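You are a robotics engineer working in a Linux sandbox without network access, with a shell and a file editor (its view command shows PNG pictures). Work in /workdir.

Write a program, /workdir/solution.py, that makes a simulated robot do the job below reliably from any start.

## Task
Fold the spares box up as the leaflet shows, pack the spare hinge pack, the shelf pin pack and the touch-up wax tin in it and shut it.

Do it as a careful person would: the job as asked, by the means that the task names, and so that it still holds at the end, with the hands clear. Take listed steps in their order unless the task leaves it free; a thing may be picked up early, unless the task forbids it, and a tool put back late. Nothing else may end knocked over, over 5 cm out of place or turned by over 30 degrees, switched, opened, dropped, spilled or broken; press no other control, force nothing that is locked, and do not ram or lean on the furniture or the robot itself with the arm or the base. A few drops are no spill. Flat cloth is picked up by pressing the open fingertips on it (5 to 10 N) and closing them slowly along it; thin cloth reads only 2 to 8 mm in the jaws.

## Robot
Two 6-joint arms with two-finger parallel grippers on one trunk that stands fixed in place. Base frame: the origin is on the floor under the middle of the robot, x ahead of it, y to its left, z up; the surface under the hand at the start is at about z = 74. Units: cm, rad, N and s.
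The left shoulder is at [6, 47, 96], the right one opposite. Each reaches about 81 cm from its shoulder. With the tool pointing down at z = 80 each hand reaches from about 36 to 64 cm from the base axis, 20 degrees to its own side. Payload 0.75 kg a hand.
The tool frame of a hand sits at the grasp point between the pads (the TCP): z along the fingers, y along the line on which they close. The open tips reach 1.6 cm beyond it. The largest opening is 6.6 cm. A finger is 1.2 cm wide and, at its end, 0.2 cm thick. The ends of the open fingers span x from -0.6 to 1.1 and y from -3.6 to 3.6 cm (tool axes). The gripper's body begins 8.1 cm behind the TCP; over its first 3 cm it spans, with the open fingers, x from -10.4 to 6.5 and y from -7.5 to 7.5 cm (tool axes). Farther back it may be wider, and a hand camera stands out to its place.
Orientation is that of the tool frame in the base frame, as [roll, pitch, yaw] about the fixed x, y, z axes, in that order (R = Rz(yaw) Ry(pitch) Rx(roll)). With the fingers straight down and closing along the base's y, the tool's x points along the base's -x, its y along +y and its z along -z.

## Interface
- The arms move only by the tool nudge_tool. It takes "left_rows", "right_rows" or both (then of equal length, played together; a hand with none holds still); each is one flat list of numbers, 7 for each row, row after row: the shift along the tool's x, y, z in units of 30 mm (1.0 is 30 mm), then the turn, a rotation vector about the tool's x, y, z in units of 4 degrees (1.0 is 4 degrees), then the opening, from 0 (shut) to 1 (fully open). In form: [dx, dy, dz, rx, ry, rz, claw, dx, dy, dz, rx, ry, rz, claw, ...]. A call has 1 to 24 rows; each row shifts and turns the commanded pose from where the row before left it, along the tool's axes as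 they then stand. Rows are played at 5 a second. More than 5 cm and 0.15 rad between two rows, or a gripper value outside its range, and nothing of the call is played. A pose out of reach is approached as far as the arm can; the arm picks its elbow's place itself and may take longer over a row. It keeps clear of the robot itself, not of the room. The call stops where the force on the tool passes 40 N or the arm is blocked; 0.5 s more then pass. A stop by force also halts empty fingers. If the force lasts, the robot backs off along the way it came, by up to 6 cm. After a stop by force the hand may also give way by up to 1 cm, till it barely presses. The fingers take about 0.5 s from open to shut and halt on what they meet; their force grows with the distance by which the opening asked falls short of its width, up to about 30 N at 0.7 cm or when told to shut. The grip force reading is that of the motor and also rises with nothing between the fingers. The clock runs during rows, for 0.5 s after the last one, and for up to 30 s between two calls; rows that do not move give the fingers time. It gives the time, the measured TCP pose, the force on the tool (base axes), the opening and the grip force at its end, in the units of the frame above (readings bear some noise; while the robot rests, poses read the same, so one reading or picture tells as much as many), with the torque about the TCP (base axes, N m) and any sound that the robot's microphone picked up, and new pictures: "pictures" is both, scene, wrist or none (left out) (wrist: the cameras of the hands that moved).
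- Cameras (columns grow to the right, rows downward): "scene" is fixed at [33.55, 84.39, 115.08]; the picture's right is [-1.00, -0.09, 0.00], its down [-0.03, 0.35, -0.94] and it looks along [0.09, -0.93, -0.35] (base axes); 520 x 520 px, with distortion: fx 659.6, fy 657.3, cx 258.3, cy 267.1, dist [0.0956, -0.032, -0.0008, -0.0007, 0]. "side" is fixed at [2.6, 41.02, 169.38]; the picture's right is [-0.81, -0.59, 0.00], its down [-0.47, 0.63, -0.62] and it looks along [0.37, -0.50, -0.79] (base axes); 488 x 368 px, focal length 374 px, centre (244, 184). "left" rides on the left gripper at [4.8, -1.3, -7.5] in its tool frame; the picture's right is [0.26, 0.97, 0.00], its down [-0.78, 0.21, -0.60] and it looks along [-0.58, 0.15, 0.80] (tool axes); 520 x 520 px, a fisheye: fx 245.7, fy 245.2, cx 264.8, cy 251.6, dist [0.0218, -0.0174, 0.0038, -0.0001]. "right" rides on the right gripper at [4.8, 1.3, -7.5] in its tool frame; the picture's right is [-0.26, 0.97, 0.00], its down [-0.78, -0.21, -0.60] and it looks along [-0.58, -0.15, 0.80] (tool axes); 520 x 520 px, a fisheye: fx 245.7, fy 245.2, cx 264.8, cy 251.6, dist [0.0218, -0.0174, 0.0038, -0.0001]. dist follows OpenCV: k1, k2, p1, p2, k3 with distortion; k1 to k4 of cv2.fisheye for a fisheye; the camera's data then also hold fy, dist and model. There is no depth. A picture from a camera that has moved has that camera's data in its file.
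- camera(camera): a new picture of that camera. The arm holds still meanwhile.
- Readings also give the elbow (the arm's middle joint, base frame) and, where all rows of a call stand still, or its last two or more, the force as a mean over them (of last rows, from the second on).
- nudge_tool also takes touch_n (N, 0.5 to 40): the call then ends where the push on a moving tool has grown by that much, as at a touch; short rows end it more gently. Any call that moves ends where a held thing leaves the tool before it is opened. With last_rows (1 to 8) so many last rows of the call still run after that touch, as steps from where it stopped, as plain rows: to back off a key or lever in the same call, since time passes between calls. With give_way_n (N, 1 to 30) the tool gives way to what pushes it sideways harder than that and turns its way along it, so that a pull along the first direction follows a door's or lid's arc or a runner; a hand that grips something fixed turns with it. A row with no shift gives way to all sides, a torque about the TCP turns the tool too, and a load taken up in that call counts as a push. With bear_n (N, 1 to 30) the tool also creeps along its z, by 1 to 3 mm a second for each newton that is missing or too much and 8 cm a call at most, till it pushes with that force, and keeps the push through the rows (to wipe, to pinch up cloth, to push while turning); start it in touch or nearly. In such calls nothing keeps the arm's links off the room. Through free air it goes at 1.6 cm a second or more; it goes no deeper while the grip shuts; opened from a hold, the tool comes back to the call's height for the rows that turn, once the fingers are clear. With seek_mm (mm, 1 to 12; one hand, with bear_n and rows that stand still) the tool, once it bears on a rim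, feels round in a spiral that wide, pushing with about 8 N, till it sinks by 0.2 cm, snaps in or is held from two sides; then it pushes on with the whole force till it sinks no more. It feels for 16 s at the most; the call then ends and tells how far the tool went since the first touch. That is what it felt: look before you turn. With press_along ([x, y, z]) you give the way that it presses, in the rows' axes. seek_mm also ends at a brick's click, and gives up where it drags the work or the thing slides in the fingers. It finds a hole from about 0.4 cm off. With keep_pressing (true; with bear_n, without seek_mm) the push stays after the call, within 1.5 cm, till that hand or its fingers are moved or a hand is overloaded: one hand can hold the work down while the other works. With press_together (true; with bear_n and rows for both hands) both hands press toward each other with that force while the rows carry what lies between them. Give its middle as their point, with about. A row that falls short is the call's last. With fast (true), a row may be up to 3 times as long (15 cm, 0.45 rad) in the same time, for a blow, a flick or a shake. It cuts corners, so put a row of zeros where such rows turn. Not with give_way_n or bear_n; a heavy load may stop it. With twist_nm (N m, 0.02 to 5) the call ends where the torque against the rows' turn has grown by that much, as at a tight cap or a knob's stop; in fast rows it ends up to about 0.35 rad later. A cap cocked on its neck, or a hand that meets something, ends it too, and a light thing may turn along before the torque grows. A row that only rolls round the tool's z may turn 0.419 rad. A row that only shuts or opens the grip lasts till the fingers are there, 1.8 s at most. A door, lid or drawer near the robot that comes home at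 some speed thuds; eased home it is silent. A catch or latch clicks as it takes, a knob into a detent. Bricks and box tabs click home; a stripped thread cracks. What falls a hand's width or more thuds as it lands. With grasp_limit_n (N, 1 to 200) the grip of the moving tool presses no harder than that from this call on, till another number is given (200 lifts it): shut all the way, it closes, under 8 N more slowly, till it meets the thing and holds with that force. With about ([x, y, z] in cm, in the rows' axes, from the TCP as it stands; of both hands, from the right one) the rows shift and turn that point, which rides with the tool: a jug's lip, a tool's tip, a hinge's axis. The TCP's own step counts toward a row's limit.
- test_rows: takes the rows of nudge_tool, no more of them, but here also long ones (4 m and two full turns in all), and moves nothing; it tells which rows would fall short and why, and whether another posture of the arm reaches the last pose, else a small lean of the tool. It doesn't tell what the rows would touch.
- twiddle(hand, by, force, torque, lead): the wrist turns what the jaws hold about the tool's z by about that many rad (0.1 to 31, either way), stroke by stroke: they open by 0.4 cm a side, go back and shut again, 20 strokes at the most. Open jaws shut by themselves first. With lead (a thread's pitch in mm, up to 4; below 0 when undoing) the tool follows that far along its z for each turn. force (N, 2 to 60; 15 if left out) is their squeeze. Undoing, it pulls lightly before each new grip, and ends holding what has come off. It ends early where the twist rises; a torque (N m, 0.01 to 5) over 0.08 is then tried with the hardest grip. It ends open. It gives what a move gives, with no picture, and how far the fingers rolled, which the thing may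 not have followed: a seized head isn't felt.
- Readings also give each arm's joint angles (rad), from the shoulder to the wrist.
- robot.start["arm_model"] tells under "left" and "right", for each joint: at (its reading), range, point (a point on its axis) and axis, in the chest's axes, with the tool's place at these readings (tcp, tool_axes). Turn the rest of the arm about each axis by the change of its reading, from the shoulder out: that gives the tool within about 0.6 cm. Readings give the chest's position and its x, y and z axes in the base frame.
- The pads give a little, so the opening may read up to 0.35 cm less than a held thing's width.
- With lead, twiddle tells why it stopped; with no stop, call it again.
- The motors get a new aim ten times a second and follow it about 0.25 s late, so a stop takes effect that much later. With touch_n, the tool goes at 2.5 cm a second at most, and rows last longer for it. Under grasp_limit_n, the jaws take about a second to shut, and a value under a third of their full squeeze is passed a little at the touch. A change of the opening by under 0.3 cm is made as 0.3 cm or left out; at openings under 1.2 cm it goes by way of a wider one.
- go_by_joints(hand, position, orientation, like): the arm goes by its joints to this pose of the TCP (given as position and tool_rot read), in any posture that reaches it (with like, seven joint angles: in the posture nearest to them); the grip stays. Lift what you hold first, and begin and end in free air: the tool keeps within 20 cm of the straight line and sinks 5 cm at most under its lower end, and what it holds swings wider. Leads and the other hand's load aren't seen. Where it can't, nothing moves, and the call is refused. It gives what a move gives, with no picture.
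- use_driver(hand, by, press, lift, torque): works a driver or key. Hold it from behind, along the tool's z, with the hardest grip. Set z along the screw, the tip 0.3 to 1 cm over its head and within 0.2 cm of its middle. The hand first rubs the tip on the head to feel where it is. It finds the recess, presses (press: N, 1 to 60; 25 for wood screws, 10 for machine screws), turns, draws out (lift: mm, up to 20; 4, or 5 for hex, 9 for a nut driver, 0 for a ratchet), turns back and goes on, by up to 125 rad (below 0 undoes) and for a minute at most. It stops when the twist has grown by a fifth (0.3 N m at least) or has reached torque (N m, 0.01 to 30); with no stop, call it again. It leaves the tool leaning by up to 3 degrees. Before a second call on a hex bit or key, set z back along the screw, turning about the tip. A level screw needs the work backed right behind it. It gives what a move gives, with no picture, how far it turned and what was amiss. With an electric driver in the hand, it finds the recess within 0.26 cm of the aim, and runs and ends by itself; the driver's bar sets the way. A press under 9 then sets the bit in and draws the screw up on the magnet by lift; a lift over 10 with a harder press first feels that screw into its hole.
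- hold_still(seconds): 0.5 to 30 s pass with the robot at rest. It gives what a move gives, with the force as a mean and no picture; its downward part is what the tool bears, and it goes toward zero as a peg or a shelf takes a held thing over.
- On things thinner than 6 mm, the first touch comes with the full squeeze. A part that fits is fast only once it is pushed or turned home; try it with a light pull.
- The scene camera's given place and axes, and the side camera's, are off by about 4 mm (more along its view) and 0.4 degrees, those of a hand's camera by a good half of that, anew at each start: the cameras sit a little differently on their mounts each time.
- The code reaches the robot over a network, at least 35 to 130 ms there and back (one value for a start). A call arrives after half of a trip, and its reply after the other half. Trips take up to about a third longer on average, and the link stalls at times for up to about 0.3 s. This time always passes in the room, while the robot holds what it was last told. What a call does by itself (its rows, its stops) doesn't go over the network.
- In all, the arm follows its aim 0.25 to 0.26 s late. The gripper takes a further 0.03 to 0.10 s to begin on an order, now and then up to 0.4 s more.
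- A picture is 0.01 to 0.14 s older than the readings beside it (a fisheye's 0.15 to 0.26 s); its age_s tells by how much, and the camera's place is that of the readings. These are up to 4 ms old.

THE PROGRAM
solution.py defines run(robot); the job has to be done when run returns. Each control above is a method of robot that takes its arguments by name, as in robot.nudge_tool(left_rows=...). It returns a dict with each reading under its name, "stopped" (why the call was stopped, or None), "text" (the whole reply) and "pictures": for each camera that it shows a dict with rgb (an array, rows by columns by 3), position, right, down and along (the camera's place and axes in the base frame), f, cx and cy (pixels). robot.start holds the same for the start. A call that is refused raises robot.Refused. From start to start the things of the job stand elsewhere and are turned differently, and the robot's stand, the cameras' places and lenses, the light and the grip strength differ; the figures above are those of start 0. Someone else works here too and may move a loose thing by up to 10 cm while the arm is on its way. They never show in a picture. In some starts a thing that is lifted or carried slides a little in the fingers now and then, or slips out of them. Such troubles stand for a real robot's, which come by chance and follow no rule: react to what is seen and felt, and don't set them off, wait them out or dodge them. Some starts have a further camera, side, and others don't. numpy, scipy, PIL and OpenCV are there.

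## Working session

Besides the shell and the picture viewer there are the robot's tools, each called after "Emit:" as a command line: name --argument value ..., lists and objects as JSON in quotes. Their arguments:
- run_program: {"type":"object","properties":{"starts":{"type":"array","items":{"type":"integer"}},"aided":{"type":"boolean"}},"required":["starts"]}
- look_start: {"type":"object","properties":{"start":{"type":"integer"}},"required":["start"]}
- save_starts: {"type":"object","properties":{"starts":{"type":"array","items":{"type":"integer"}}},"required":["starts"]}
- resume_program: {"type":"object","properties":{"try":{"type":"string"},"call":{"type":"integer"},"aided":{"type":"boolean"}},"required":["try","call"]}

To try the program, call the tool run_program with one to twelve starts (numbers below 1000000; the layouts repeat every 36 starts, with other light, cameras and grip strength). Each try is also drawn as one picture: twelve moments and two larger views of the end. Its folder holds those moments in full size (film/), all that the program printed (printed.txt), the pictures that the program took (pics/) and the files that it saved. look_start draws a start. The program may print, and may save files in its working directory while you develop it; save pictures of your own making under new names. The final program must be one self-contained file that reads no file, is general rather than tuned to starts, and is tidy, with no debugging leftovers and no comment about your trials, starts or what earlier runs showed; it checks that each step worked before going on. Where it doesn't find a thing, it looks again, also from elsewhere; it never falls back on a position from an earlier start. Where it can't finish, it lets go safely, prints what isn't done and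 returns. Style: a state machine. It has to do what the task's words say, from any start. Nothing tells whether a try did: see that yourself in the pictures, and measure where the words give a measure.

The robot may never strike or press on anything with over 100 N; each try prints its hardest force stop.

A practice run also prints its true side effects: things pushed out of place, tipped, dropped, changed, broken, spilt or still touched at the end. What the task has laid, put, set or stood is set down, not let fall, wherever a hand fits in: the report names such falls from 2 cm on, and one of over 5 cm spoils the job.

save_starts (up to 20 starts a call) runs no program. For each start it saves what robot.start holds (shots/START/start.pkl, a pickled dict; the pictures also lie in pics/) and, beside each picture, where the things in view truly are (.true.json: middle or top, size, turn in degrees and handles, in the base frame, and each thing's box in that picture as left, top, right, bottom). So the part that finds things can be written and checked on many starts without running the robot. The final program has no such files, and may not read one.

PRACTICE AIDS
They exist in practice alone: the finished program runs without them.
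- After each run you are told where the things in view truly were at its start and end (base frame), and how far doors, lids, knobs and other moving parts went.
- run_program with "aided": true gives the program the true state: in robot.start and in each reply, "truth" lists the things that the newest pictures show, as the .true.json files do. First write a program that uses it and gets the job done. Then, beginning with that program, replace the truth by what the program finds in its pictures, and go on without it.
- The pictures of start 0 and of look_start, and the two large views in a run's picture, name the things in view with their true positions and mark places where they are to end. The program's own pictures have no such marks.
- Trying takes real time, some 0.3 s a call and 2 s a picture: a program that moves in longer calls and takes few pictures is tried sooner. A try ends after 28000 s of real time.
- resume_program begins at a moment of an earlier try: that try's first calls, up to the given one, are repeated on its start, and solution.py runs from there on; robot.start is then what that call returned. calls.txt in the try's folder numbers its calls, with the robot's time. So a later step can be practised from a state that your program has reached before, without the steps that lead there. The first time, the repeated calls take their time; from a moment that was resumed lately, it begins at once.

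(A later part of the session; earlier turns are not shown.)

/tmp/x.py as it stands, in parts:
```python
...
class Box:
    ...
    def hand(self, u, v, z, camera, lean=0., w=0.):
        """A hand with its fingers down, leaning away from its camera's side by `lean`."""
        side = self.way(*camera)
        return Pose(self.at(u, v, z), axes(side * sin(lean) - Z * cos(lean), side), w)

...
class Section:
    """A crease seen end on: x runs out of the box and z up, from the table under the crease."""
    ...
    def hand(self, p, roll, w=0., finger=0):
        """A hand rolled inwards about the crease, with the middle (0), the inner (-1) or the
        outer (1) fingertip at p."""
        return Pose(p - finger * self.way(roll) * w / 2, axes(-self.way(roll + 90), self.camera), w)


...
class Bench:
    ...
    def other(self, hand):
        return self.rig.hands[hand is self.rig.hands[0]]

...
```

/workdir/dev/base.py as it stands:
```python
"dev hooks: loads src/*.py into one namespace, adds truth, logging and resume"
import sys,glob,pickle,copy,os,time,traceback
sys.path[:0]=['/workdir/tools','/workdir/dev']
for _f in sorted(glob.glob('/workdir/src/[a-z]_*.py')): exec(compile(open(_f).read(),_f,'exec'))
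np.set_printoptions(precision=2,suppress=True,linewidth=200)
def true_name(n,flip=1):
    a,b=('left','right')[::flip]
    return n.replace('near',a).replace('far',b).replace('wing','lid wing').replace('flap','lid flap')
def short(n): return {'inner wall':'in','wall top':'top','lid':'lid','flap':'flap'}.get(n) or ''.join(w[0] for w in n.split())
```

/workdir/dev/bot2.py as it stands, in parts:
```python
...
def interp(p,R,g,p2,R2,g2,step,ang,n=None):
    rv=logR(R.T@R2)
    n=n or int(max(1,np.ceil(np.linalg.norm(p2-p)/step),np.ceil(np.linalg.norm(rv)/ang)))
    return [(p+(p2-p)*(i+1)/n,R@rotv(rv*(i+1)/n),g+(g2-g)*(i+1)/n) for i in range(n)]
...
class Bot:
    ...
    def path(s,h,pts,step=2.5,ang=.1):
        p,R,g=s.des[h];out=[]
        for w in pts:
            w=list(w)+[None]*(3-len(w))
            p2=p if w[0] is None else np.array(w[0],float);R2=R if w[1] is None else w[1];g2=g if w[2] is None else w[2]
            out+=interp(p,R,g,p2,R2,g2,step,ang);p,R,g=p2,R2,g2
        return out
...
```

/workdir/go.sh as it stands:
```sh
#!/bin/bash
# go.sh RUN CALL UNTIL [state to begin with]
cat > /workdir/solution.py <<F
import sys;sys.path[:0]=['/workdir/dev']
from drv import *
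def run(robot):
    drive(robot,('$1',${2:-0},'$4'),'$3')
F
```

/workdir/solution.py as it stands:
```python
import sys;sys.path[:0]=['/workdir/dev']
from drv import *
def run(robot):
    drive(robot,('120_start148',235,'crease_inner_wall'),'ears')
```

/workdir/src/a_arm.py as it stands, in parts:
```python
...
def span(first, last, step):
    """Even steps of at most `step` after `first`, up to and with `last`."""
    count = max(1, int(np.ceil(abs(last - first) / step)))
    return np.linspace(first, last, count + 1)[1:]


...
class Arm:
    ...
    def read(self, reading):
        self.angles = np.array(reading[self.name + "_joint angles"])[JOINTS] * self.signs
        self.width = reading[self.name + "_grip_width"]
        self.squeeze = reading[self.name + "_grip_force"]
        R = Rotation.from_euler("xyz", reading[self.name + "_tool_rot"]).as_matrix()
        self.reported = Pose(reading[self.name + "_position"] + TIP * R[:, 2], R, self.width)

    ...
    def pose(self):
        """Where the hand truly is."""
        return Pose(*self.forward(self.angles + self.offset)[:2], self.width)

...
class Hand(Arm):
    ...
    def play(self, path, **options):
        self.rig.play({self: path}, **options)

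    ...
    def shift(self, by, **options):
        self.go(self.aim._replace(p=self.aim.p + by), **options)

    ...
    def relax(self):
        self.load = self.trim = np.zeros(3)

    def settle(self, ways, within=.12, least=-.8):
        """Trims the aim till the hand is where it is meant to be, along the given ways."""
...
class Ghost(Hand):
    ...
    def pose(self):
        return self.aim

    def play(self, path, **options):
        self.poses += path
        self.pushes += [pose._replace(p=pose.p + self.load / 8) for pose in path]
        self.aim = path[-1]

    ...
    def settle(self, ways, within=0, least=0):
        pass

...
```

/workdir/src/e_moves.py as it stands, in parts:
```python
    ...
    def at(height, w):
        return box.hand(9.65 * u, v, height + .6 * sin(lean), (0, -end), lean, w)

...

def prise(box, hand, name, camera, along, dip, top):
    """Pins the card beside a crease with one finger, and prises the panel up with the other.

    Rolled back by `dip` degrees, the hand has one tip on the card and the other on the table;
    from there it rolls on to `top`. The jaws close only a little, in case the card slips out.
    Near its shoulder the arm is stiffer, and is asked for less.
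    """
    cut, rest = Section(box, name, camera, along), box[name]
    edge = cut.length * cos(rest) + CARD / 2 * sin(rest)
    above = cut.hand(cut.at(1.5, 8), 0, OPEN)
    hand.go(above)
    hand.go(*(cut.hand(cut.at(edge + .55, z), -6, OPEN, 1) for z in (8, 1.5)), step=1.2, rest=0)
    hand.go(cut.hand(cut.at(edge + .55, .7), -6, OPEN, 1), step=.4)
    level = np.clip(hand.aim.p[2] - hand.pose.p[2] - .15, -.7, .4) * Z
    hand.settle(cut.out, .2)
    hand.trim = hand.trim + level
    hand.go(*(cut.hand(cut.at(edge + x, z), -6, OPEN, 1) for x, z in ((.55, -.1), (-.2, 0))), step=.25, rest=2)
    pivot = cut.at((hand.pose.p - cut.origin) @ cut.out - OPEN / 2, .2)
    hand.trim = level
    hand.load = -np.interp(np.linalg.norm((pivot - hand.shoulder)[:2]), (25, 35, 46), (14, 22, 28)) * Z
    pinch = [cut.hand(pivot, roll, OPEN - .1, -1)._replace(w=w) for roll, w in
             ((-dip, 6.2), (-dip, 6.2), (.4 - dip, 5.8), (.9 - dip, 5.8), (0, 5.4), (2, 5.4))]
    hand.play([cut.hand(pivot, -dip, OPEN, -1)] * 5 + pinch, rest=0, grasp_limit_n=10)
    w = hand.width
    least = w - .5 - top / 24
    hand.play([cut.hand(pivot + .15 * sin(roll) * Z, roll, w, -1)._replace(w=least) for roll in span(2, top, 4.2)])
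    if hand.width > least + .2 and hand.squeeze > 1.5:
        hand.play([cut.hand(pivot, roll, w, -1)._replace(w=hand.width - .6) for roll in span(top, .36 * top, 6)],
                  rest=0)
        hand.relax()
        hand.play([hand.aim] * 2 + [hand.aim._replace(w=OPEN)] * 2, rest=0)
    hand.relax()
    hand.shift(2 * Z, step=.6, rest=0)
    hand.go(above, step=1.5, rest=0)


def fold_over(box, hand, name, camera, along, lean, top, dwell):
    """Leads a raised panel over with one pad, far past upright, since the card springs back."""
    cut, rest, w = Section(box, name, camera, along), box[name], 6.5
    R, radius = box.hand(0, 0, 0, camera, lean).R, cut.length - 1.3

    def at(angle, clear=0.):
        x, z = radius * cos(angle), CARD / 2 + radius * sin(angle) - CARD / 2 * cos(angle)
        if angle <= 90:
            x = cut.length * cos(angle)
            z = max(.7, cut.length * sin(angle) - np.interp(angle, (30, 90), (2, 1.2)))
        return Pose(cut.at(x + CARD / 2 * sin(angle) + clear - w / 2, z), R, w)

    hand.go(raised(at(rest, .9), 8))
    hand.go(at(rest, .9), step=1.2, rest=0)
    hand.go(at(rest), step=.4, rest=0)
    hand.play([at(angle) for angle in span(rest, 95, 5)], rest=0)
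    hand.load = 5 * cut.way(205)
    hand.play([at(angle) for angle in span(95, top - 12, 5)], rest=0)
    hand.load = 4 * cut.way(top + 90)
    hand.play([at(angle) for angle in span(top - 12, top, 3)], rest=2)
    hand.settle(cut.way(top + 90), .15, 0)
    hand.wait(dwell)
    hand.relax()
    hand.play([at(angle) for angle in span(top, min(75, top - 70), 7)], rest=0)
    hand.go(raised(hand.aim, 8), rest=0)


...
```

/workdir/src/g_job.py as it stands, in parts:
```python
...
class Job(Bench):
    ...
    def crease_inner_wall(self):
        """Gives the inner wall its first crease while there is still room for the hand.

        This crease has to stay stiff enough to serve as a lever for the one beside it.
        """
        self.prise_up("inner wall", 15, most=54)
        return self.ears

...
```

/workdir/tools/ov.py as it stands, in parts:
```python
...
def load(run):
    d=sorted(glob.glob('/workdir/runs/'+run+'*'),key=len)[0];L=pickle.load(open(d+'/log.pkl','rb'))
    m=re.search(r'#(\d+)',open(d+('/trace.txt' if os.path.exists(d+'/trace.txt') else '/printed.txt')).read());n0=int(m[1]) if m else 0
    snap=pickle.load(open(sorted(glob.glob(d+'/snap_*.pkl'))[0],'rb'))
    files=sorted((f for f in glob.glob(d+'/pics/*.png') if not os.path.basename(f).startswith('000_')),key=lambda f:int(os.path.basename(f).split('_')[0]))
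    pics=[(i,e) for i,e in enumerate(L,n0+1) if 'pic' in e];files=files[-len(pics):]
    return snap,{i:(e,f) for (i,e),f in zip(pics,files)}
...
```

Emit:
resume_program --try "120_start148" --call 235 --aided true

```text
start 148: the program ran to its end; ended at 557 s after 34 calls; force stops 0; side effects: none; picture: runs/123_start148/film.png
truly, at the start (base frame, cm): spares box middle [34.7, -12.6, 74.1], turned 13.0 degrees; spare hinge pack middle [55.5, -26.3, 75.2], turned -150.0 degrees; spares box inside top [34.7, -12.4, 74.3], turned 13.0 degrees; shelf pin pack middle [36.3, -41.3, 75.1], turned 8.0 degrees; touch-up wax tin middle [41.0, 42.0, 75.2], turned 34.0 degrees; spares box inner wall middle [38.6, -29.4, 74.1], turned to -0.0 degrees (shut 90.0, open 0.0); spares box lid middle [29.8, 9.0, 74.1], turned to 0.0 degrees (shut 90.0, open 0.0); spares box back wall middle [32.2, -1.5, 74.1], turned to -0.0 degrees (shut 90.0, open 0.0); spares box wall top middle [37.9, -26.5, 74.1], turned to -0.0 degrees (shut 90.0, open 0.0); spares box left lid wing middle [18.8, 6.8, 74.1], turned to 0.0 degrees (shut 90.0, open 0.0); spares box front wall middle [37.2, -23.6, 74.1], turned to -0.0 degrees (shut 90.0, open 0.0); spares box left back ear middle [20.2, -4.3, 74.1], turned to 0.0 degrees (shut 90.0, open 0.0); spares box right front ear middle [49.2, -20.8, 74.1], turned to -0.0 degrees (shut 90.0, open 0.0); spares box right lid wing middle [40.7, 11.8, 74.1], turned to 0.0 degrees (shut 90.0, open 0.0); spares box lid flap middle [27.5, 19.1, 74.1], turned to 0.0 degrees (shut 90.0, open 0.0); spares box right back ear middle [44.2, 1.1, 74.1], turned to 0.0 degrees (shut 90.0, open 0.0)
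truly, at the end (base frame, cm): spares box middle [43.6, -6.7, 74.2], turned -10.0 degrees; spare hinge pack middle [54.5, -50.7, 75.2], turned -150.0 degrees; spares box inside top [43.7, -6.5, 74.3], turned -10.0 degrees; shelf pin pack middle [36.3, -41.3, 75.1], turned 8.0 degrees; touch-up wax tin middle [41.0, 42.0, 75.2], turned 34.0 degrees; spares box inner wall middle [40.6, -23.3, 75.6], turned to 3.0 degrees (shut 90.0, open 0.0); spares box wall top middle [41.1, -20.7, 74.3], turned to 23.4 degrees (shut 90.0, open 0.0); spares box front wall middle [41.6, -17.8, 74.2], turned to -0.1 degrees (shut 90.0, open 0.0); spares box right front ear middle [51.7, -19.5, 76.8], turned to -6.7 degrees (shut 90.0, open 0.0); spares box left front ear middle [31.0, -15.5, 76.8], turned to -25.4 degrees (shut 90.0, open 0.0); spares box left side middle [34.2, -4.9, 76.8], turned to 90.5 degrees (shut 90.0, open 0.0); spares box right side middle [53.4, -8.4, 76.8], turned to 84.8 degrees (shut 90.0, open 0.0); spares box back wall middle [45.7, 4.5, 74.2], turned to 0.0 degrees (shut 90.0, open 0.0); spares box left back ear middle [34.9, 6.1, 76.8], turned to -25.3 degrees (shut 90.0, open 0.0); spares box right back ear middle [55.8, 2.6, 76.8], turned to -7.3 degrees (shut 90.0, open 0.0); spares box left lid wing middle [36.6, 17.5, 74.2], turned to 0.1 degrees (shut 90.0, open 0.0)
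truly, parts that move: spares box inner wall turns from 90 (shut) to 0 (open) degrees: -0 at the start, -0 to 15.5 on the way, 3 at the end; spares box lid turns from 90 (shut) to 0 (open) degrees: 0 at the start, -0.1 to 0.1 on the way, -0 at the end; spares box back wall turns from 90 (shut) to 0 (open) degrees: -0 at the start, -0.1 to 0.1 on the way, 0 at the end; spares box wall top turns from 90 (shut) to 0 (open) degrees: -0 at the start, -0 to 50.5 on the way, 23.4 at the end; spares box left lid wing turns from 90 (shut) to 0 (open) degrees: 0 at the start, 0 to 0.1 on the way, 0.1 at the end; spares box front wall turns from 90 (shut) to 0 (open) degrees: -0 at the start, -0.3 to 0.3 on the way, -0.1 at the end; spares box left back ear turns from 90 (shut) to 0 (open) degrees: 0 at the start, -48.6 to 0.3 on the way, -25.3 at the end; spares box right front ear turns from 90 (shut) to 0 (open) degrees: -0 at the start, -19.5 to -0 on the way, -6.7 at the end
== crease_inner_wall #235 t=499 ns=90/91 nfe=-30/-25 nbe=-30/-25 fs=85/85 ffe=-8/-7 fbe=-8/-7 @43.3,-7.7,-11 e0.0,-0.3,0
#235 prise r inner wall
#254 prise r inner wall
END top=0/23 in=24/3 ns=91/90 nfe=-30/-25 nbe=-30/-25 fs=87/85 ffe=-6/-7 fbe=-8/-7 @43.5,-7.0,-11 e-0.1,-0.3,-1 269 44
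END 269 44 gap 180
```

```bash
cd /workdir && grep -A22 "== crease_inner_wall" runs/120_start148/trace.txt | cut -c1-200 | head -12; grep -A22 "== front_wall" runs/120_start148/trace.txt | cut -c1-200 | head -16; cat tools/inner.py; python3 tools/inner.py 098 105 109 120 | tail -70
```

```text
== crease_inner_wall #235 t=499 ns=90/91 nfe=-30/-25 nbe=-30/-25 fs=85/85 ffe=-8/-7 fbe=-8/-7 @43.3,-7.7,-11 e0.0,-0.3,0
#235 prise r inner wall
#246 FAULT stopped in row 13 (right hand): the force on the tool passed its limit at 40 N (the readings are from after the stop); the commanded pose is now the m ['crease_inner_wall:194', 'prise_up:15
== recover #246 t=524 top=0/4 in=0/18 ns=91/90 nfe=-30/-25 nbe=-30/-25 fs=85/85 ffe=-8/-7 fbe=-8/-7 @43.3,-7.7,-11 e-0.1,-0.5,-1
#254   look l 1p q0.92  @43.3,-7.5,-11 e-0.1,-0.3,-1
#258   look r 1p q0.90 nfe=-26/-25 @43.3,-7.5,-11 e-0.1,-0.3,-1
#262   look l 1p q0.91 nbe=-25/-25 @43.3,-7.5,-11 e-0.1,-0.3,-1
== crease_inner_wall #262 t=558 top=1/3? in=20/18? ns=91/90 nfe=-26/-25? nbe=-25/-25 fs=85/85 ffe=-6/-7? fbe=-8/-7 @43.3,-7.5,-11 e-0.1,-0.3,-1
== ears #262 t=558 top=1/3? in=20/18? ns=91/90 nfe=-26/-25? nbe=-25/-25 fs=85/85 ffe=-6/-7? fbe=-8/-7 @43.3,-7.5,-11 e-0.1,-0.3,-1
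#262 slide r [38.2 -4.   0. ]
#275   look r 1p q0.83  @38.5,-4.0,-1 e-0.1,-0.1,-1
#275 clamp l
== front_wall #405 t=886 top=1/3 in=20/18? ns=90/90 nfe=86/85 nbe=85/86 fs=86/86? ffe=86/85 fbe=86/86 @38.6,-4.6,-1 e-0.1,-0.3,0
#405 press l
#414 lift_front_wall r
#426   look r 1p q0.79 fw=36/36 @38.5,-4.6,-1 e-0.1,-0.2,-0
#426 break_wall_top r
#442   look r 2p q0.86 fw=25/26 in=19/15 @38.6,-4.6,-1 e-0.1,-0.2,-0
#442 roll_wall_over r
#459 lock_wall r
#478   look r 2p q0.85 fw=90/90 @38.6,-4.6,-1 e-0.1,-0.2,-0
== back_wall #478 t=1035 fw=90/90 top=80/80 in=100/99 ns=90/90 nfe=90/90 nbe=86/85 fs=89/89 ffe=90/90 fbe=86/86 @38.6,-4.6,-1 e-0.1,-0.2,-0
#478 prise l flap
#495 press r
#503 raise_back_wall l
#521   look l 1p q0.87 lid=1/-1? flap=17/18 @38.8,-5.9,-1 e-0.0,-0.4,-0
== lid_flaps #523 t=1135 fw=90/90 top=80/80 in=100/99 bw=4/5? flap=17/18 ns=91/90 nfe=90/90 nbe=86/86 fs=89/89 ffe=90/90 fbe=86/86 @38.8,-5.9,-1 e-0.0,-0.3,-0
#523 prise l far wing
"python3 tools/inner.py RUN... : how far the inner wall was bent before the front wall"
import sys;sys.path[:0]=['/workdir/dev']
from drv import *
for d in sorted(sum((glob.glob('/workdir/runs/'+a+'*') for a in sys.argv[1:]),[])):
    if not os.path.exists(d+'/log.pkl'): continue
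    L=pickle.load(open(d+'/log.pkl','rb'));txt=open(d+'/trace.txt').read();n0=int(re.search(r'#(\d+)',txt)[1])
    out=[]
    for m in re.finditer(r'#(\d+) prise . inner wall',txt):
        a=int(m[1])-n0;b=[int(x)-n0 for x in re.findall(r'#(\d+)',txt[m.end():])][0]
        b=min(b,a+22)
        v=[(e['T']['inner wall']['now'],e['T']['wall top']['now']) for e in L[a:b] if 'T' in e and 'inner wall' in e['T']]
        out.append('%.0f/%.0f>%.0f/%.0f'%(*max(v),*v[-1]))
    m=re.search(r'#(\d+) break_wall_top',txt)
    if m:
        a=int(m[1])-n0;v=[[e['T'][n]['now'] for n in WALL] for e in L[a+1:a+14]];k=np.argmax([x[1] for x in v])
        out.append('pre %.0f/%.0f/%.0f crack %.0f/%.0f/%.0f'%(*v[0],*v[k]))
    print(d[14:].replace('_start','/'),' '.join(out))
098/100 19/3>19/3 pre 35/5/18 crack 15/106/22
098/101 49/12>21/2 pre 35/4/22 crack 13/106/25
098/102 54/10>24/1 pre 37/3/25 crack 11/111/22
098/103 49/10>21/1 pre 34/4/22 crack 9/107/27
098/104 44/15>19/3 pre 35/6/19 crack 14/105/24
098/105 50/10>22/1 pre 36/4/22 crack 15/104/24
098/106 51/10>22/0 pre 37/3/23 crack 90/36/20
098/107 53/9>22/0 pre 35/3/24 crack 11/107/26
098/96 46/15>20/4 pre 36/7/20 crack 13/111/16
098/97 44/14>20/3 pre 37/6/20 crack 10/113/19
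098/98 48/11>21/2 pre 35/5/21 crack 15/105/24
098/99 47/13>20/3 pre 34/6/21 crack 12/106/26
105/108 48/11>21/2 pre 36/4/21 crack 12/107/25
105/109 22/35>7/10 23/51>8/23 pre 31/23/9 crack 17/111/11
105/110 50/11>22/1 pre 37/4/22 crack 13/105/25
105/111 19/36>5/11 33/40>13/14 pre 33/18/13 crack 16/102/22
105/112 41/19>18/4 74/11>36/4 pre 34/7/31 crack 12/95/39
105/113 48/11>21/3 pre 35/5/21 crack 10/108/26
105/114 42/17>18/4 72/10>34/4 pre 32/8/32 crack 13/100/31
105/115 49/10>22/1 pre 35/4/22 crack 14/103/28
105/116 47/11>20/1 76/6>36/2 pre 35/4/33 crack 13/95/37
105/117 41/18>18/4 pre 34/8/18 crack 14/106/23
105/118 53/10>23/1 pre 35/2/24 crack 12/105/27
105/119 50/10>22/1 pre 36/4/22 crack 11/106/27
109/132 46/13>20/4 pre 36/6/20 crack 12/106/24
109/133 49/10>22/1 pre 34/3/22 crack 11/107/25
109/134 49/9>21/1 pre 35/4/22 crack 12/106/24
109/135 49/10>22/1 pre 35/4/22 crack 14/101/28
109/136 2/3>-1/7 24/38>8/12 pre 34/17/8 crack 15/109/15
109/137 47/11>20/1 73/7>35/1 pre 36/3/31 crack 12/97/36
109/138 48/10>21/1 pre 35/4/21 crack 13/104/26
109/139 52/8>22/0 93/7>47/2 pre 33/1/37 crack 22/29/64
109/140 34/23>14/6 64/16>30/6 pre 33/10/29 crack 13/100/32
109/141 0/-0>0/-0 pre 37/4/22 crack 12/106/25
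109/142 48/12>21/2 pre 34/5/21 crack 11/107/25
109/143 52/8>22/0 pre 36/3/23 crack 11/103/29
120/144 48/11>21/1 pre 34/4/22 crack 12/105/26
120/145 2/3>-1/4 37/24>15/6 pre 34/10/15 crack 12/109/21
120/146 47/12>21/3 pre 33/6/21 crack 11/105/27
120/147 51/9>22/1 pre 38/3/23 crack 11/106/28
120/148 18/4>18/4 pre 36/6/20 crack 16/105/23
120/149 55/9>22/1 pre 36/3/25 crack 11/107/27
120/150 21/36>6/10 pre 34/15/7 crack 20/106/14
120/151 47/12>21/2 pre 36/5/20 crack 14/105/25
120/152 43/15>18/4 pre 37/7/18 crack 12/107/24
120/153 50/11>22/1 pre 36/4/22 crack 13/105/26
120/154 -0/0>-0/0 50/9>22/0 pre 36/2/23 crack 14/106/24
120/155 47/12>19/2 pre 36/5/21 crack 12/107/25
```

```bash
cd /workdir && cat tools/seq.py; ls runs/123_start148 runs/123_start148/film; python3 - <<'E'
import sys;sys.path[:0]=['/workdir/dev']
from drv import *
for d in ('123_start148','122_start154'):
    L=pickle.load(open(f'/workdir/runs/{d}/log.pkl','rb'))
    print(d)
    for i,e in enumerate(L):
        if 'arms' not in e: continue
        A=e['arms']['right'];T=e['T']
        print(i,e['kind'][:5],np.round(A['aim'].p,2),np.round(A['pose'].p-A['aim'].p,2),'w %.2f/%.2f'%(A['aim'].w,e['r']['right_grip_width']),'sq',e['r']['right_grip_force'],'F',e['r']['right_force'],[round(T[n]['now']) for n in WALL if n in T],np.round(T['spares box']['centre'][:2],2))
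E
```

```text
"python3 tools/seq.py RUN hand first last [crease]: forces and poses call by call"
import sys;sys.path[:0]=['/workdir/dev']
from drv import *
d=glob.glob('/workdir/runs/'+sys.argv[1]+'*')[0];h={'l':'left','r':'right'}[sys.argv[2]];L=pickle.load(open(d+'/log.pkl','rb'));n0=int(re.search(r'#(\d+)',open(d+'/trace.txt').read())[1])
for i in range(int(sys.argv[3]),int(sys.argv[4])+1):
    e=L[i-n0-1]
    if 'arms' not in e: continue
    a=e['arms'][h];r=e['r'];p=a['pose'].p
    print(i,'F',np.round(r[h+'_force']).astype(int),'p',(p-TABLE*Z).round(1),'aim-p',(a['aim'].p-p).round(1),'load',a['load'].round(0),'w%.1f %.0fN'%(r[h+'_grip_width'],r[h+'_grip_force']),'d%.0f'%np.hypot(p[0]-6,p[1]-(47 if h=='left' else -47)),*['%.0f'%e['T'][n]['now'] for n in sys.argv[5:]],(r['stopped'] or '')[:18])
runs/123_start148:
calls.txt
film
film.png
log.pkl
pics
printed.txt
snap_0235_crease_inner_wall.pkl
snap_0269_ears.pkl
solution.py
trace.txt

runs/123_start148/film:
00_0s.png
01_24s.png
02_56s.png
03_82s.png
04_115s.png
05_147s.png
06_176s.png
07_221s.png
08_283s.png
09_358s.png
10_446s.png
11_557s.png
123_start148
0 nudge [ 30. -40.  96.] [ 0.22 -0.05  0.17] w 6.60/6.59 sq 0.2 F [3.4, 0.9, -4.1] [0, 0, 0] [43.3 -7.4]
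1 nudge [ 30. -40.  96.] [ 0.22 -0.05  0.17] w 6.60/6.59 sq 0.1 F [2.1, 0.8, -3.5] [0, 0, 0] [43.3 -7.4]
2 nudge [ 40.29 -23.56  82.  ] [ 0.06 -0.09 -0.3 ] w 6.60/6.59 sq 0.1 F [-8.2, -5.3, 2.5] [0, 0, 0] [43.3 -7.4]
3 nudge [ 40.29 -23.56  82.  ] [ 0.06 -0.09 -0.3 ] w 6.60/6.59 sq 0.0 F [-7.4, -5.4, 2.3] [0, 0, 0] [43.3 -7.4]
5 nudge [ 40.26 -23.6   82.  ] [ 0.09 -0.05 -0.3 ] w 6.60/6.59 sq 0.1 F [1.4, 0.7, 0.0] [0, 0, 0] [43.3 -7.4]
6 nudge [ 40.12 -24.3   75.84] [-0.17 -0.27 -0.5 ] w 6.60/6.59 sq 0.1 F [0.2, 0.1, 3.1] [0, 0, 0] [43.3 -7.4]
7 nudge [ 40.12 -24.3   75.04] [-0.16 -0.26 -0.44] w 6.60/6.59 sq 0.1 F [-0.7, -0.8, 4.4] [0, 0, 0] [43.3 -7.4]
8 nudge [ 40.12 -24.3   75.04] [ 0.03  0.2  -0.36] w 6.60/6.59 sq 0.0 F [-8.7, -6.2, 3.7] [0, 0, 0] [43.3 -7.4]
9 nudge [ 40.12 -24.3   75.04] [-0.08  0.02 -0.49] w 6.60/6.59 sq 0.0 F [8.6, 5.3, -5.9] [0, 0, 0] [43.3 -7.4]
10 nudge [ 40.26 -23.57  74.34] [-0.17 -0.66 -0.1 ] w 6.60/6.59 sq 0.8 F [-10.7, -10.8, 10.7] [0, 0, 0] [43.3 -7.4]
11 nudge [ 40.15 -24.18  74.31] [ 0.02  0.14 -0.01] w 5.40/6.18 sq 8.1 F [-4.4, -3.9, 18.1] [0, 3, 2] [43.3 -7.5]
12 nudge [ 40.4  -22.86  76.75] [-0.04 -0.29 -0.23] w 3.51/5.38 sq 8.3 F [-13.5, -14.5, 21.9] [0, 41, 16] [43.3 -7.5]
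13 nudge [ 40.21 -23.87  75.19] [-0.   -0.31  0.01] w 4.78/5.41 sq 8.5 F [6.4, 4.5, 9.2] [0, 16, 6] [43.4 -7.4]
14 nudge [ 40.21 -23.87  75.19] [-0.03 -0.52  0.15] w 6.60/6.43 sq 0.0 F [-9.8, -8.9, 16.2] [0, 13, 3] [43.5 -7.2]
15 nudge [ 40.21 -23.87  77.19] [-0.3  -0.39 -0.53] w 6.60/6.59 sq 0.2 F [-0.7, -0.7, -6.8] [0, 13, 3] [43.5 -7.2]
16 nudge [ 40.26 -23.6   82.  ] [ 0.04 -0.03 -0.23] w 6.60/6.59 sq 0.0 F [10.6, 7.6, -3.1] [0, 13, 3] [43.5 -7.2]
17 nudge [ 40.26 -23.6   82.  ] [-0.01 -0.05 -0.3 ] w 6.60/6.59 sq 0.1 F [10.5, 8.0, -4.6] [0, 13, 3] [43.5 -7.2]
19 nudge [ 40.26 -23.6   82.  ] [ 0.   -0.04 -0.26] w 6.60/6.59 sq 0.1 F [8.6, 6.0, -3.3] [0, 13, 3] [43.5 -7.2]
21 nudge [ 40.33 -23.45  82.  ] [-0.03 -0.11 -0.31] w 6.60/6.59 sq 0.1 F [-8.1, -5.7, 1.0] [0, 13, 3] [43.5 -7.2]
22 nudge [ 40.21 -24.07  75.84] [-0.18 -0.27 -0.43] w 6.60/6.59 sq 0.1 F [1.1, -0.6, 3.1] [0, 13, 3] [43.5 -7.2]
23 nudge [ 40.21 -24.07  75.04] [-0.18 -0.24 -0.54] w 6.60/6.59 sq 0.0 F [0.5, 0.7, 3.4] [0, 13, 3] [43.5 -7.2]
24 nudge [ 40.21 -24.07  75.04] [-0.11  0.06 -0.48] w 6.60/6.59 sq 0.1 F [-8.6, -5.1, 3.0] [0, 13, 3] [43.5 -7.2]
25 nudge [ 40.35 -23.33  74.34] [-0.04  0.16 -0.04] w 6.60/6.59 sq 0.0 F [-8.0, -5.5, 3.0] [0, 13, 3] [43.5 -7.2]
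26 nudge [ 40.39 -23.13  74.31] [-0.06 -0.02  0.04] w 5.40/6.40 sq 7.9 F [-5.7, -4.4, 18.3] [0, 18, 3] [43.5 -7.1]
27 nudge [ 40.55 -22.31  76.4 ] [-0.11 -0.28 -0.26] w 4.19/5.28 sq 7.2 F [-7.0, -6.7, 19.2] [0, 50, 15] [43.5 -7.1]
28 nudge [ 40.42 -22.98  75.02] [-0.09 -0.52 -0.03] w 4.68/5.02 sq 10.5 F [6.7, 3.5, 9.4] [0, 27, 8] [43.5 -6.9]
29 nudge [ 40.42 -22.98  75.02] [-0.07 -0.76  0.03] w 6.60/6.40 sq 0.1 F [-6.1, -6.1, 19.0] [0, 23, 3] [43.6 -6.7]
30 nudge [ 40.42 -22.98  77.02] [-0.34 -0.42 -0.6 ] w 6.60/6.59 sq 0.0 F [-0.9, 0.3, -6.3] [0, 23, 3] [43.6 -6.7]
31 nudge [ 40.33 -23.45  82.  ] [-0.06 -0.03 -0.4 ] w 6.60/6.59 sq 0.1 F [10.0, 7.8, -3.0] [0, 23, 3] [43.6 -6.7]
32 nudge [ 40.33 -23.45  82.  ] [-0.07 -0.03 -0.39] w 6.60/6.59 sq 0.1 F [9.5, 7.2, -4.3] [0, 23, 3] [43.6 -6.7]
122_start154
0 nudge [ 42.87 -17.17  87.31] [ 0.07 -0.04 -0.29] w 6.60/6.61 sq 0.2 F [6.8, 5.3, -1.7] [0, 0, 0] [36.9 -8.4]
1 nudge [ 42.87 -17.17  87.31] [ 0.08 -0.04 -0.25] w 6.60/6.61 sq 0.0 F [6.9, 4.1, -2.4] [0, 0, 0] [36.9 -8.4]
2 nudge [ 35.4  -24.22  82.  ] [ 0.13 -0.01 -0.38] w 6.60/6.61 sq 0.0 F [7.5, 6.1, -3.9] [0, 0, 0] [36.9 -8.4]
3 nudge [ 35.4  -24.22  82.  ] [ 0.07 -0.06 -0.45] w 6.60/6.61 sq 0.2 F [8.9, 8.1, -4.2] [0, 0, 0] [36.9 -8.4]
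5 nudge [ 35.43 -24.28  82.  ] [ 0.03  0.   -0.42] w 6.60/6.61 sq 0.0 F [9.2, 7.3, -4.7] [0, 0, 0] [36.9 -8.4]
6 nudge [ 35.36 -25.    75.84] [-0.16 -0.15 -0.45] w 6.60/6.61 sq 0.1 F [2.5, 1.3, 5.3] [0, 0, 0] [36.9 -8.4]
7 nudge [ 35.36 -25.    75.04] [-0.12 -0.15 -0.49] w 6.60/6.61 sq 0.1 F [2.5, 1.4, 4.1] [0, 0, 0] [36.9 -8.4]
8 nudge [ 35.43 -24.25  74.34] [-0.06 -0.92  0.04] w 6.60/6.61 sq 0.3 F [-13.8, -14.0, 20.9] [0, 0, 0] [36.9 -8.4]
9 nudge [ 35.35 -25.11  74.31] [-0.01  0.05  0.15] w 5.40/5.80 sq 8.8 F [-7.7, -5.6, 22.8] [0, 3, 2] [36.9 -8.7]
10 nudge [ 35.48 -23.66  76.6 ] [-0.08 -0.35 -0.13] w 3.13/5.22 sq 8.7 F [-10.4, -13.7, 22.0] [0, 13, 46] [36.9 -8.6]
11 nudge [ 35.4  -24.61  75.13] [-0.06 -0.44  0.16] w 4.62/5.28 sq 10.3 F [3.9, 2.1, 11.7] [0, 2, 22] [36.9 -8.6]
12 nudge [ 35.4  -24.61  75.13] [-0.02 -0.77  0.25] w 6.60/6.29 sq 0.0 F [-9.4, -10.9, 26.8] [0, 3, 20] [37.  -8.5]
13 nudge [ 35.4  -24.61  77.13] [-0.1  -0.09 -0.33] w 6.60/6.58 sq 0.0 F [4.8, 3.9, -6.9] [0, 3, 20] [37.1 -8.2]
14 nudge [ 35.43 -24.28  82.  ] [-0.12 -0.02 -0.34] w 6.60/6.58 sq 0.1 F [7.9, 7.0, -3.3] [0, 3, 20] [37.1 -8.2]
15 nudge [ 35.43 -24.28  82.  ] [-0.11 -0.05 -0.32] w 6.60/6.58 sq 0.1 F [9.1, 6.8, -4.1] [0, 3, 20] [37.1 -8.2]
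```

```bash
cd /workdir && grep -n "^PANELS" -B6 -A32 src/b_box.py; grep -n "class Section" -A40 src/b_box.py
```

```text
37-    return {name: Panel(parent, np.array([*crease, CARD / 2]), np.array([*out, 0.]),
38-                        np.array(outline, float))
39-            for name, (parent, crease, out, outline) in panels.items()}
40-
41-
42-Panel = namedtuple("Panel", "parent crease out outline")
43:PANELS = blank()
44-NAMES = list(PANELS)
45-CREASES = NAMES[1:]
46-
47-
48-def lineage(name):
49-    return [name] + lineage(PANELS[name].parent) if name else []
50-
51-
52-# MOVES[i, k]: whether panel k goes along when panel i is folded
53-MOVES = np.array([[folded in lineage(name) for name in NAMES] for folded in NAMES])
54-
55-
56-class Shape:
57-    """Which panel lies where on the flat blank, and points along the panels' edges."""
58-
59-    def __init__(self):
60-        self.labels = np.full((1201, 801), -1, np.int16)
61-        for k, panel in enumerate(PANELS.values()):
62-            corners = np.rint((panel.outline + (20, 22)) * 20).astype(np.int32)
63-            cv2.fillPoly(self.labels, [corners], k)
64-        rim = []
65-        for k, panel in enumerate(PANELS.values()):
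66-            for a, b in zip(panel.outline, np.roll(panel.outline, -1, 0)):
67-                count = int(np.linalg.norm(b - a) / .55)
68-                out = unit([b[1] - a[1], a[0] - b[0]])
69-                out *= np.sign(out @ (a - panel.outline.mean(0)))
70-                rim += [(k, *(a + (b - a) * (i + .5) / count), *out) for i in range(count)]
71-        rim = np.array(rim)
72-        self.panel = rim[:, 0].astype(int)
73-        self.points = np.column_stack([rim[:, 1:3], np.full(len(rim), CARD / 2)])
74-        self.outs = np.column_stack([rim[:, 3:], np.zeros(len(rim))])
75-        self.cut = self.label(self.points + .15 * self.outs) < 0
155:class Section:
156-    """A crease seen end on: x runs out of the box and z up, from the table under the crease."""
157-
158-    def __init__(self, box, name, camera, along=0.):
159-        panel = PANELS[name]
160-        self.out, self.camera = box.way(*panel.out), box.way(*camera)
161-        self.origin = box.at(*panel.crease[:2]) + along * self.camera
162-        line = panel.crease + along * np.array([*camera, 0]) + np.outer(span(0, 17, .05), panel.out)
163-        self.length = .05 * (SHAPE.label(line) == NAMES.index(name)).sum()
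164-
165-    def way(self, angle):
166-        return self.out * cos(angle) + Z * sin(angle)
167-
168-    def at(self, x, z):
169-        return self.origin + self.out * x + Z * z
170-
171-    def hand(self, p, roll, w=0., finger=0):
172-        """A hand rolled inwards about the crease, with the middle (0), the inner (-1) or the
173-        outer (1) fingertip at p."""
174-        return Pose(p - finger * self.way(roll) * w / 2, axes(-self.way(roll + 90), self.camera), w)
```

```bash
cd /workdir && python3 - <<'E'
import re
p='src/e_moves.py';s=open(p).read()
a=s.index('def prise(');b=s.index('def fold_over(')
new='''def prise(box, hand, name, camera, along, dip, top):
    """Pins the card beside a crease with one finger, and prises the panel up with the other.

    Rolled back by `dip` degrees, the hand has one tip on the card and the other on the table;
    from there it rolls on to `top`. The jaws close only a little, in case the card slips out.
    Near its shoulder the arm is stiffer, and is asked for less. The inner wall is pinned closer,
    or the crease behind it would give instead of its own.
    """
    cut, rest, wide = Section(box, name, camera, along), box[name], 6.15 if name == "inner wall" else OPEN
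    edge = cut.length * cos(rest) + CARD / 2 * sin(rest)
    above = cut.hand(cut.at(1.5, 8), 0, wide)
    hand.go(above)
    hand.go(*(cut.hand(cut.at(edge + .55, z), -6, wide, 1) for z in (8, 1.5)), step=1.2, rest=0)
    hand.go(cut.hand(cut.at(edge + .55, .7), -6, wide, 1), step=.4)
    level = np.clip(hand.aim.p[2] - hand.pose.p[2] - .15, -.7, .4) * Z
    hand.settle(cut.out, .2)
    hand.trim = hand.trim + level
    hand.go(*(cut.hand(cut.at(edge + x, z), -6, wide, 1) for x, z in ((.55, -.1), (-.2, 0))), step=.25, rest=2)
    pivot = cut.at((hand.pose.p - cut.origin) @ cut.out - wide / 2, .2)
    hand.trim = level
    hand.load = -np.interp(np.linalg.norm((pivot - hand.shoulder)[:2]), (25, 35, 46), (14, 22, 28)) * Z
    pinch = [cut.hand(pivot, roll, wide - .1, -1)._replace(w=wide - less) for roll, less in
             ((-dip, .4), (-dip, .4), (.4 - dip, .8), (.9 - dip, .8), (0, 1.2), (2, 1.2))]
    hand.play([cut.hand(pivot, -dip, wide, -1)] * 5 + pinch, rest=0, grasp_limit_n=10)
    w = hand.width
    least = w - .5 - top / 24
    hand.play([cut.hand(pivot + .15 * sin(roll) * Z, roll, w, -1)._replace(w=least) for roll in span(2, top, 4.2)])
    if hand.width > least + .2 and hand.squeeze > 1.5:
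        hand.play([cut.hand(pivot, roll, w, -1)._replace(w=hand.width - .6) for roll in span(top, .36 * top, 6)],
                  rest=0)
        hand.relax()
        hand.play([hand.aim] * 2 + [hand.aim._replace(w=OPEN)] * 2, rest=0)
    hand.relax()
    hand.shift(2 * Z, step=.6, rest=0)
    hand.go(above._replace(w=OPEN), step=1.5, rest=0)


'''
open(p,'w').write(s[:a]+new+s[b:])
E
./go.sh 120_start148 235 ears crease_inner_wall; python3 -c "
import sys;sys.path[:0]=['/workdir/dev']
from drv import *
b=pickle.load(open('/workdir/runs/120_start148/snap_0235_crease_inner_wall.pkl','rb'))['tracker'].box
for n,c in (('inner wall',(-1,0)),('far side',(0,-1)),('far wing',(0,1)),('flap',(-1,0))): print(n,Section(b,n,c).length)"
```

```text
inner wall 4.95
far side 5.3500000000000005
far wing 4.5
flap 4.45
```

Emit:
resume_program --try "120_start148" --call 235 --aided true

```text
start 148: the program ran to its end; ended at 556 s after 32 calls; force stops 0; side effects: none; picture: runs/124_start148/film.png
truly, at the start (base frame, cm): spares box middle [34.7, -12.6, 74.1], turned 13.0 degrees; spare hinge pack middle [55.5, -26.3, 75.2], turned -150.0 degrees; spares box inside top [34.7, -12.4, 74.3], turned 13.0 degrees; shelf pin pack middle [36.3, -41.3, 75.1], turned 8.0 degrees; touch-up wax tin middle [41.0, 42.0, 75.2], turned 34.0 degrees; spares box inner wall middle [38.6, -29.4, 74.1], turned to -0.0 degrees (shut 90.0, open 0.0); spares box lid middle [29.8, 9.0, 74.1], turned to 0.0 degrees (shut 90.0, open 0.0); spares box back wall middle [32.2, -1.5, 74.1], turned to -0.0 degrees (shut 90.0, open 0.0); spares box wall top middle [37.9, -26.5, 74.1], turned to -0.0 degrees (shut 90.0, open 0.0); spares box left lid wing middle [18.8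, 6.8, 74.1], turned to 0.0 degrees (shut 90.0, open 0.0); spares box front wall middle [37.2, -23.6, 74.1], turned to -0.0 degrees (shut 90.0, open 0.0); spares box left back ear middle [20.2, -4.3, 74.1], turned to 0.0 degrees (shut 90.0, open 0.0); spares box right front ear middle [49.2, -20.8, 74.1], turned to -0.0 degrees (shut 90.0, open 0.0); spares box right lid wing middle [40.7, 11.8, 74.1], turned to 0.0 degrees (shut 90.0, open 0.0); spares box lid flap middle [27.5, 19.1, 74.1], turned to 0.0 degrees (shut 90.0, open 0.0); spares box right back ear middle [44.2, 1.1, 74.1], turned to 0.0 degrees (shut 90.0, open 0.0)
truly, at the end (base frame, cm): spares box middle [43.7, -6.5, 74.2], turned -11.0 degrees; spare hinge pack middle [54.5, -50.7, 75.2], turned -150.0 degrees; spares box inside top [43.8, -6.3, 74.3], turned -11.0 degrees; shelf pin pack middle [36.3, -41.3, 75.1], turned 8.0 degrees; touch-up wax tin middle [41.0, 42.0, 75.2], turned 34.0 degrees; spares box inner wall middle [40.6, -23.2, 75.2], turned to 25.1 degrees (shut 90.0, open 0.0); spares box wall top middle [41.1, -20.6, 74.2], turned to -0.4 degrees (shut 90.0, open 0.0); spares box front wall middle [41.7, -17.6, 74.2], turned to -0.2 degrees (shut 90.0, open 0.0); spares box right front ear middle [51.7, -19.4, 76.8], turned to -6.7 degrees (shut 90.0, open 0.0); spares box left front ear middle [31.0, -15.3, 76.8], turned to -25.4 degrees (shut 90.0, open 0.0); spares box left side middle [34.3, -4.7, 76.8], turned to 90.4 degrees (shut 90.0, open 0.0); spares box right side middle [53.5, -8.3, 76.8], turned to 84.8 degrees (shut 90.0, open 0.0); spares box back wall middle [45.8, 4.7, 74.2], turned to 0.0 degrees (shut 90.0, open 0.0); spares box left back ear middle [35.0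, 6.3, 76.8], turned to -25.3 degrees (shut 90.0, open 0.0); spares box right back ear middle [55.9, 2.7, 76.8], turned to -7.3 degrees (shut 90.0, open 0.0); spares box left lid wing middle [36.8, 17.7, 74.2], turned to 0.1 degrees (shut 90.0, open 0.0)
truly, parts that move: spares box inner wall turns from 90 (shut) to 0 (open) degrees: -0 at the start, -0 to 57.2 on the way, 25.1 at the end; spares box lid turns from 90 (shut) to 0 (open) degrees: 0 at the start, 0 to 0 on the way, -0 at the end; spares box back wall turns from 90 (shut) to 0 (open) degrees: -0 at the start, -0 to -0 on the way, 0 at the end; spares box wall top turns from 90 (shut) to 0 (open) degrees: -0 at the start, -1.3 to 7.4 on the way, -0.4 at the end; spares box left lid wing turns from 90 (shut) to 0 (open) degrees: 0 at the start, 0 to 0.1 on the way, 0.1 at the end; spares box front wall turns from 90 (shut) to 0 (open) degrees: -0 at the start, -0.4 to -0 on the way, -0.2 at the end; spares box left back ear turns from 90 (shut) to 0 (open) degrees: 0 at the start, -25.3 to 0 on the way, -25.3 at the end; spares box right front ear turns from 90 (shut) to 0 (open) degrees: -0 at the start, -6.7 to -0 on the way, -6.7 at the end
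== crease_inner_wall #235 t=499 ns=90/91 nfe=-30/-25 nbe=-30/-25 fs=85/85 ffe=-8/-7 fbe=-8/-7 @43.3,-7.7,-11 e0.0,-0.3,0
#235 prise r inner wall
#252 prise r inner wall
END in=20/25 ns=91/90 nfe=-30/-25 nbe=-30/-25 fs=86/85 ffe=-7/-7 fbe=-8/-7 @43.6,-6.8,-11 e-0.1,-0.3,0 267 44
END 267 44 gap 180
```

```bash
cd /workdir && python3 tools/seq.py 124_start148 r 241 266 "wall top" "inner wall"
```

```text
241 F [ 2  1 -1] p [ 40.5 -23.5   7.7] aim-p [-0.2 -0.1  0.3] load [0. 0. 0.] w6.3 0N d42 -0 -0 
242 F [3 2 3] p [ 40.  -24.6   1.4] aim-p [0.1 0.  0.4] load [0. 0. 0.] w6.3 0N d41 -0 -0 
243 F [2 1 4] p [ 40.  -24.6   0.7] aim-p [0.1 0.  0.3] load [0. 0. 0.] w6.3 0N d41 -0 -0 
244 F [-14 -11  12] p [ 40.  -24.6   0.2] aim-p [0.2 0.8 0.1] load [0. 0. 0.] w6.2 4N d41 -0 -0 
245 F [-5 -3 19] p [ 40.1 -24.4   0.3] aim-p [-0.1 -0.2 -0. ] load [ -0.  -0. -26.] w5.4 8N d41 1 4 
246 F [-10  -9  24] p [ 40.3 -23.2   2.3] aim-p [ 0.  -0.   0.2] load [ -0.  -0. -26.] w5.1 7N d42 7 51 
247 F [ 6  4 11] p [ 40.1 -24.4   1.1] aim-p [ 0.   0.2 -0. ] load [ -0.  -0. -26.] w4.8 8N d41 -1 22 
248 F [-5 -6 19] p [ 40.2 -24.9   1.3] aim-p [ 0.   0.7 -0.2] load [0. 0. 0.] w6.4 0N d41 -1 20 
249 F [-1 -1 -7] p [ 39.8 -24.5   2.7] aim-p [0.3 0.4 0.4] load [0. 0. 0.] w6.6 0N d41 -1 20 
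250 F [10  7 -3] p [ 40.3 -23.7   7.8] aim-p [-0.   0.1  0.2] load [0. 0. 0.] w6.6 0N d41 -1 20 
251 F [ 9  7 -3] p [ 40.3 -23.7   7.8] aim-p [-0.   0.1  0.2] load [0. 0. 0.] w6.6 0N d41 -1 20 
253 F [-8 -7  1] p [ 40.3 -23.2   7.8] aim-p [0.  0.  0.2] load [0. 0. 0.] w6.3 0N d42 -1 20 
254 F [-8 -6  1] p [ 40.3 -23.2   7.8] aim-p [0.  0.  0.2] load [0. 0. 0.] w6.3 0N d42 -1 20 
256 F [-8 -6  1] p [ 40.4 -23.2   7.8] aim-p [-0.  -0.   0.2] load [0. 0. 0.] w6.3 0N d42 -1 20 
257 F [2 2 3] p [ 40.1 -24.1   1.5] aim-p [0.2 0.1 0.3] load [0. 0. 0.] w6.3 0N d41 -1 20 
258 F [2 2 4] p [ 40.  -24.1   0.6] aim-p [0.2 0.1 0.4] load [0. 0. 0.] w6.3 0N d41 -1 20 
259 F [-12 -10  14] p [ 40.1 -24.1   0.2] aim-p [0.2 0.8 0.1] load [0. 0. 0.] w6.2 4N d41 -1 20 
260 F [ 1  2 17] p [ 40.2 -23.8   0.3] aim-p [-0.  -0.3  0. ] load [ -0.  -0. -27.] w5.1 7N d41 0 22 
261 F [-6 -6 19] p [ 40.4 -23.    1.8] aim-p [ 0.  -0.   0.1] load [ -0.  -0. -27.] w4.8 8N d42 6 57 
262 F [ 2  1 10] p [ 40.2 -23.8   0.8] aim-p [ 0.1  0.3 -0. ] load [ -0.  -0. -27.] w4.5 8N d41 0 35 
263 F [-11 -10  20] p [ 40.4 -24.2   1. ] aim-p [-0.1  0.7 -0.2] load [0. 0. 0.] w6.4 0N d41 -0 25 
264 F [ 0 -1 -7] p [ 39.9 -23.8   2.4] aim-p [0.4 0.3 0.5] load [0. 0. 0.] w6.6 0N d41 -0 25 
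265 F [10  7 -3] p [ 40.4 -23.3   7.7] aim-p [-0.   0.1  0.3] load [0. 0. 0.] w6.6 0N d42 -0 25 
266 F [10  8 -3] p [ 40.4 -23.3   7.8] aim-p [-0.   0.1  0.2] load [0. 0. 0.] w6.6 0N d42 -0 25 
```

```bash
cd /workdir && sed -i 's/self.prise_up("inner wall", 15, most=54)/self.prise_up("inner wall", 14, most=54)/' src/g_job.py && ./go.sh 0 0 none
cat tools/judge.py
```

```text
"python3 tools/judge.py RUN: faults and end state of dev runs"
import sys,glob,re
for d in sorted(glob.glob('/workdir/runs/'+sys.argv[1]+'*')):
    t=open(d+'/trace.txt').read();print(d[14:],'drags',t.count(' drag '),'slides',t.count(' slide '),'prises',t.count(' prise '),'folds',t.count(' fold_over '),'sweeps',t.count(' sweep_ear '),'locks',t.count(' lock_wall '))
    for l in t.split('\n'):
        if 'FAULT' in l: print('   ',re.sub(r'\(the readings.*?one|; the commanded pose is now the measured one','',l)[:230])
```

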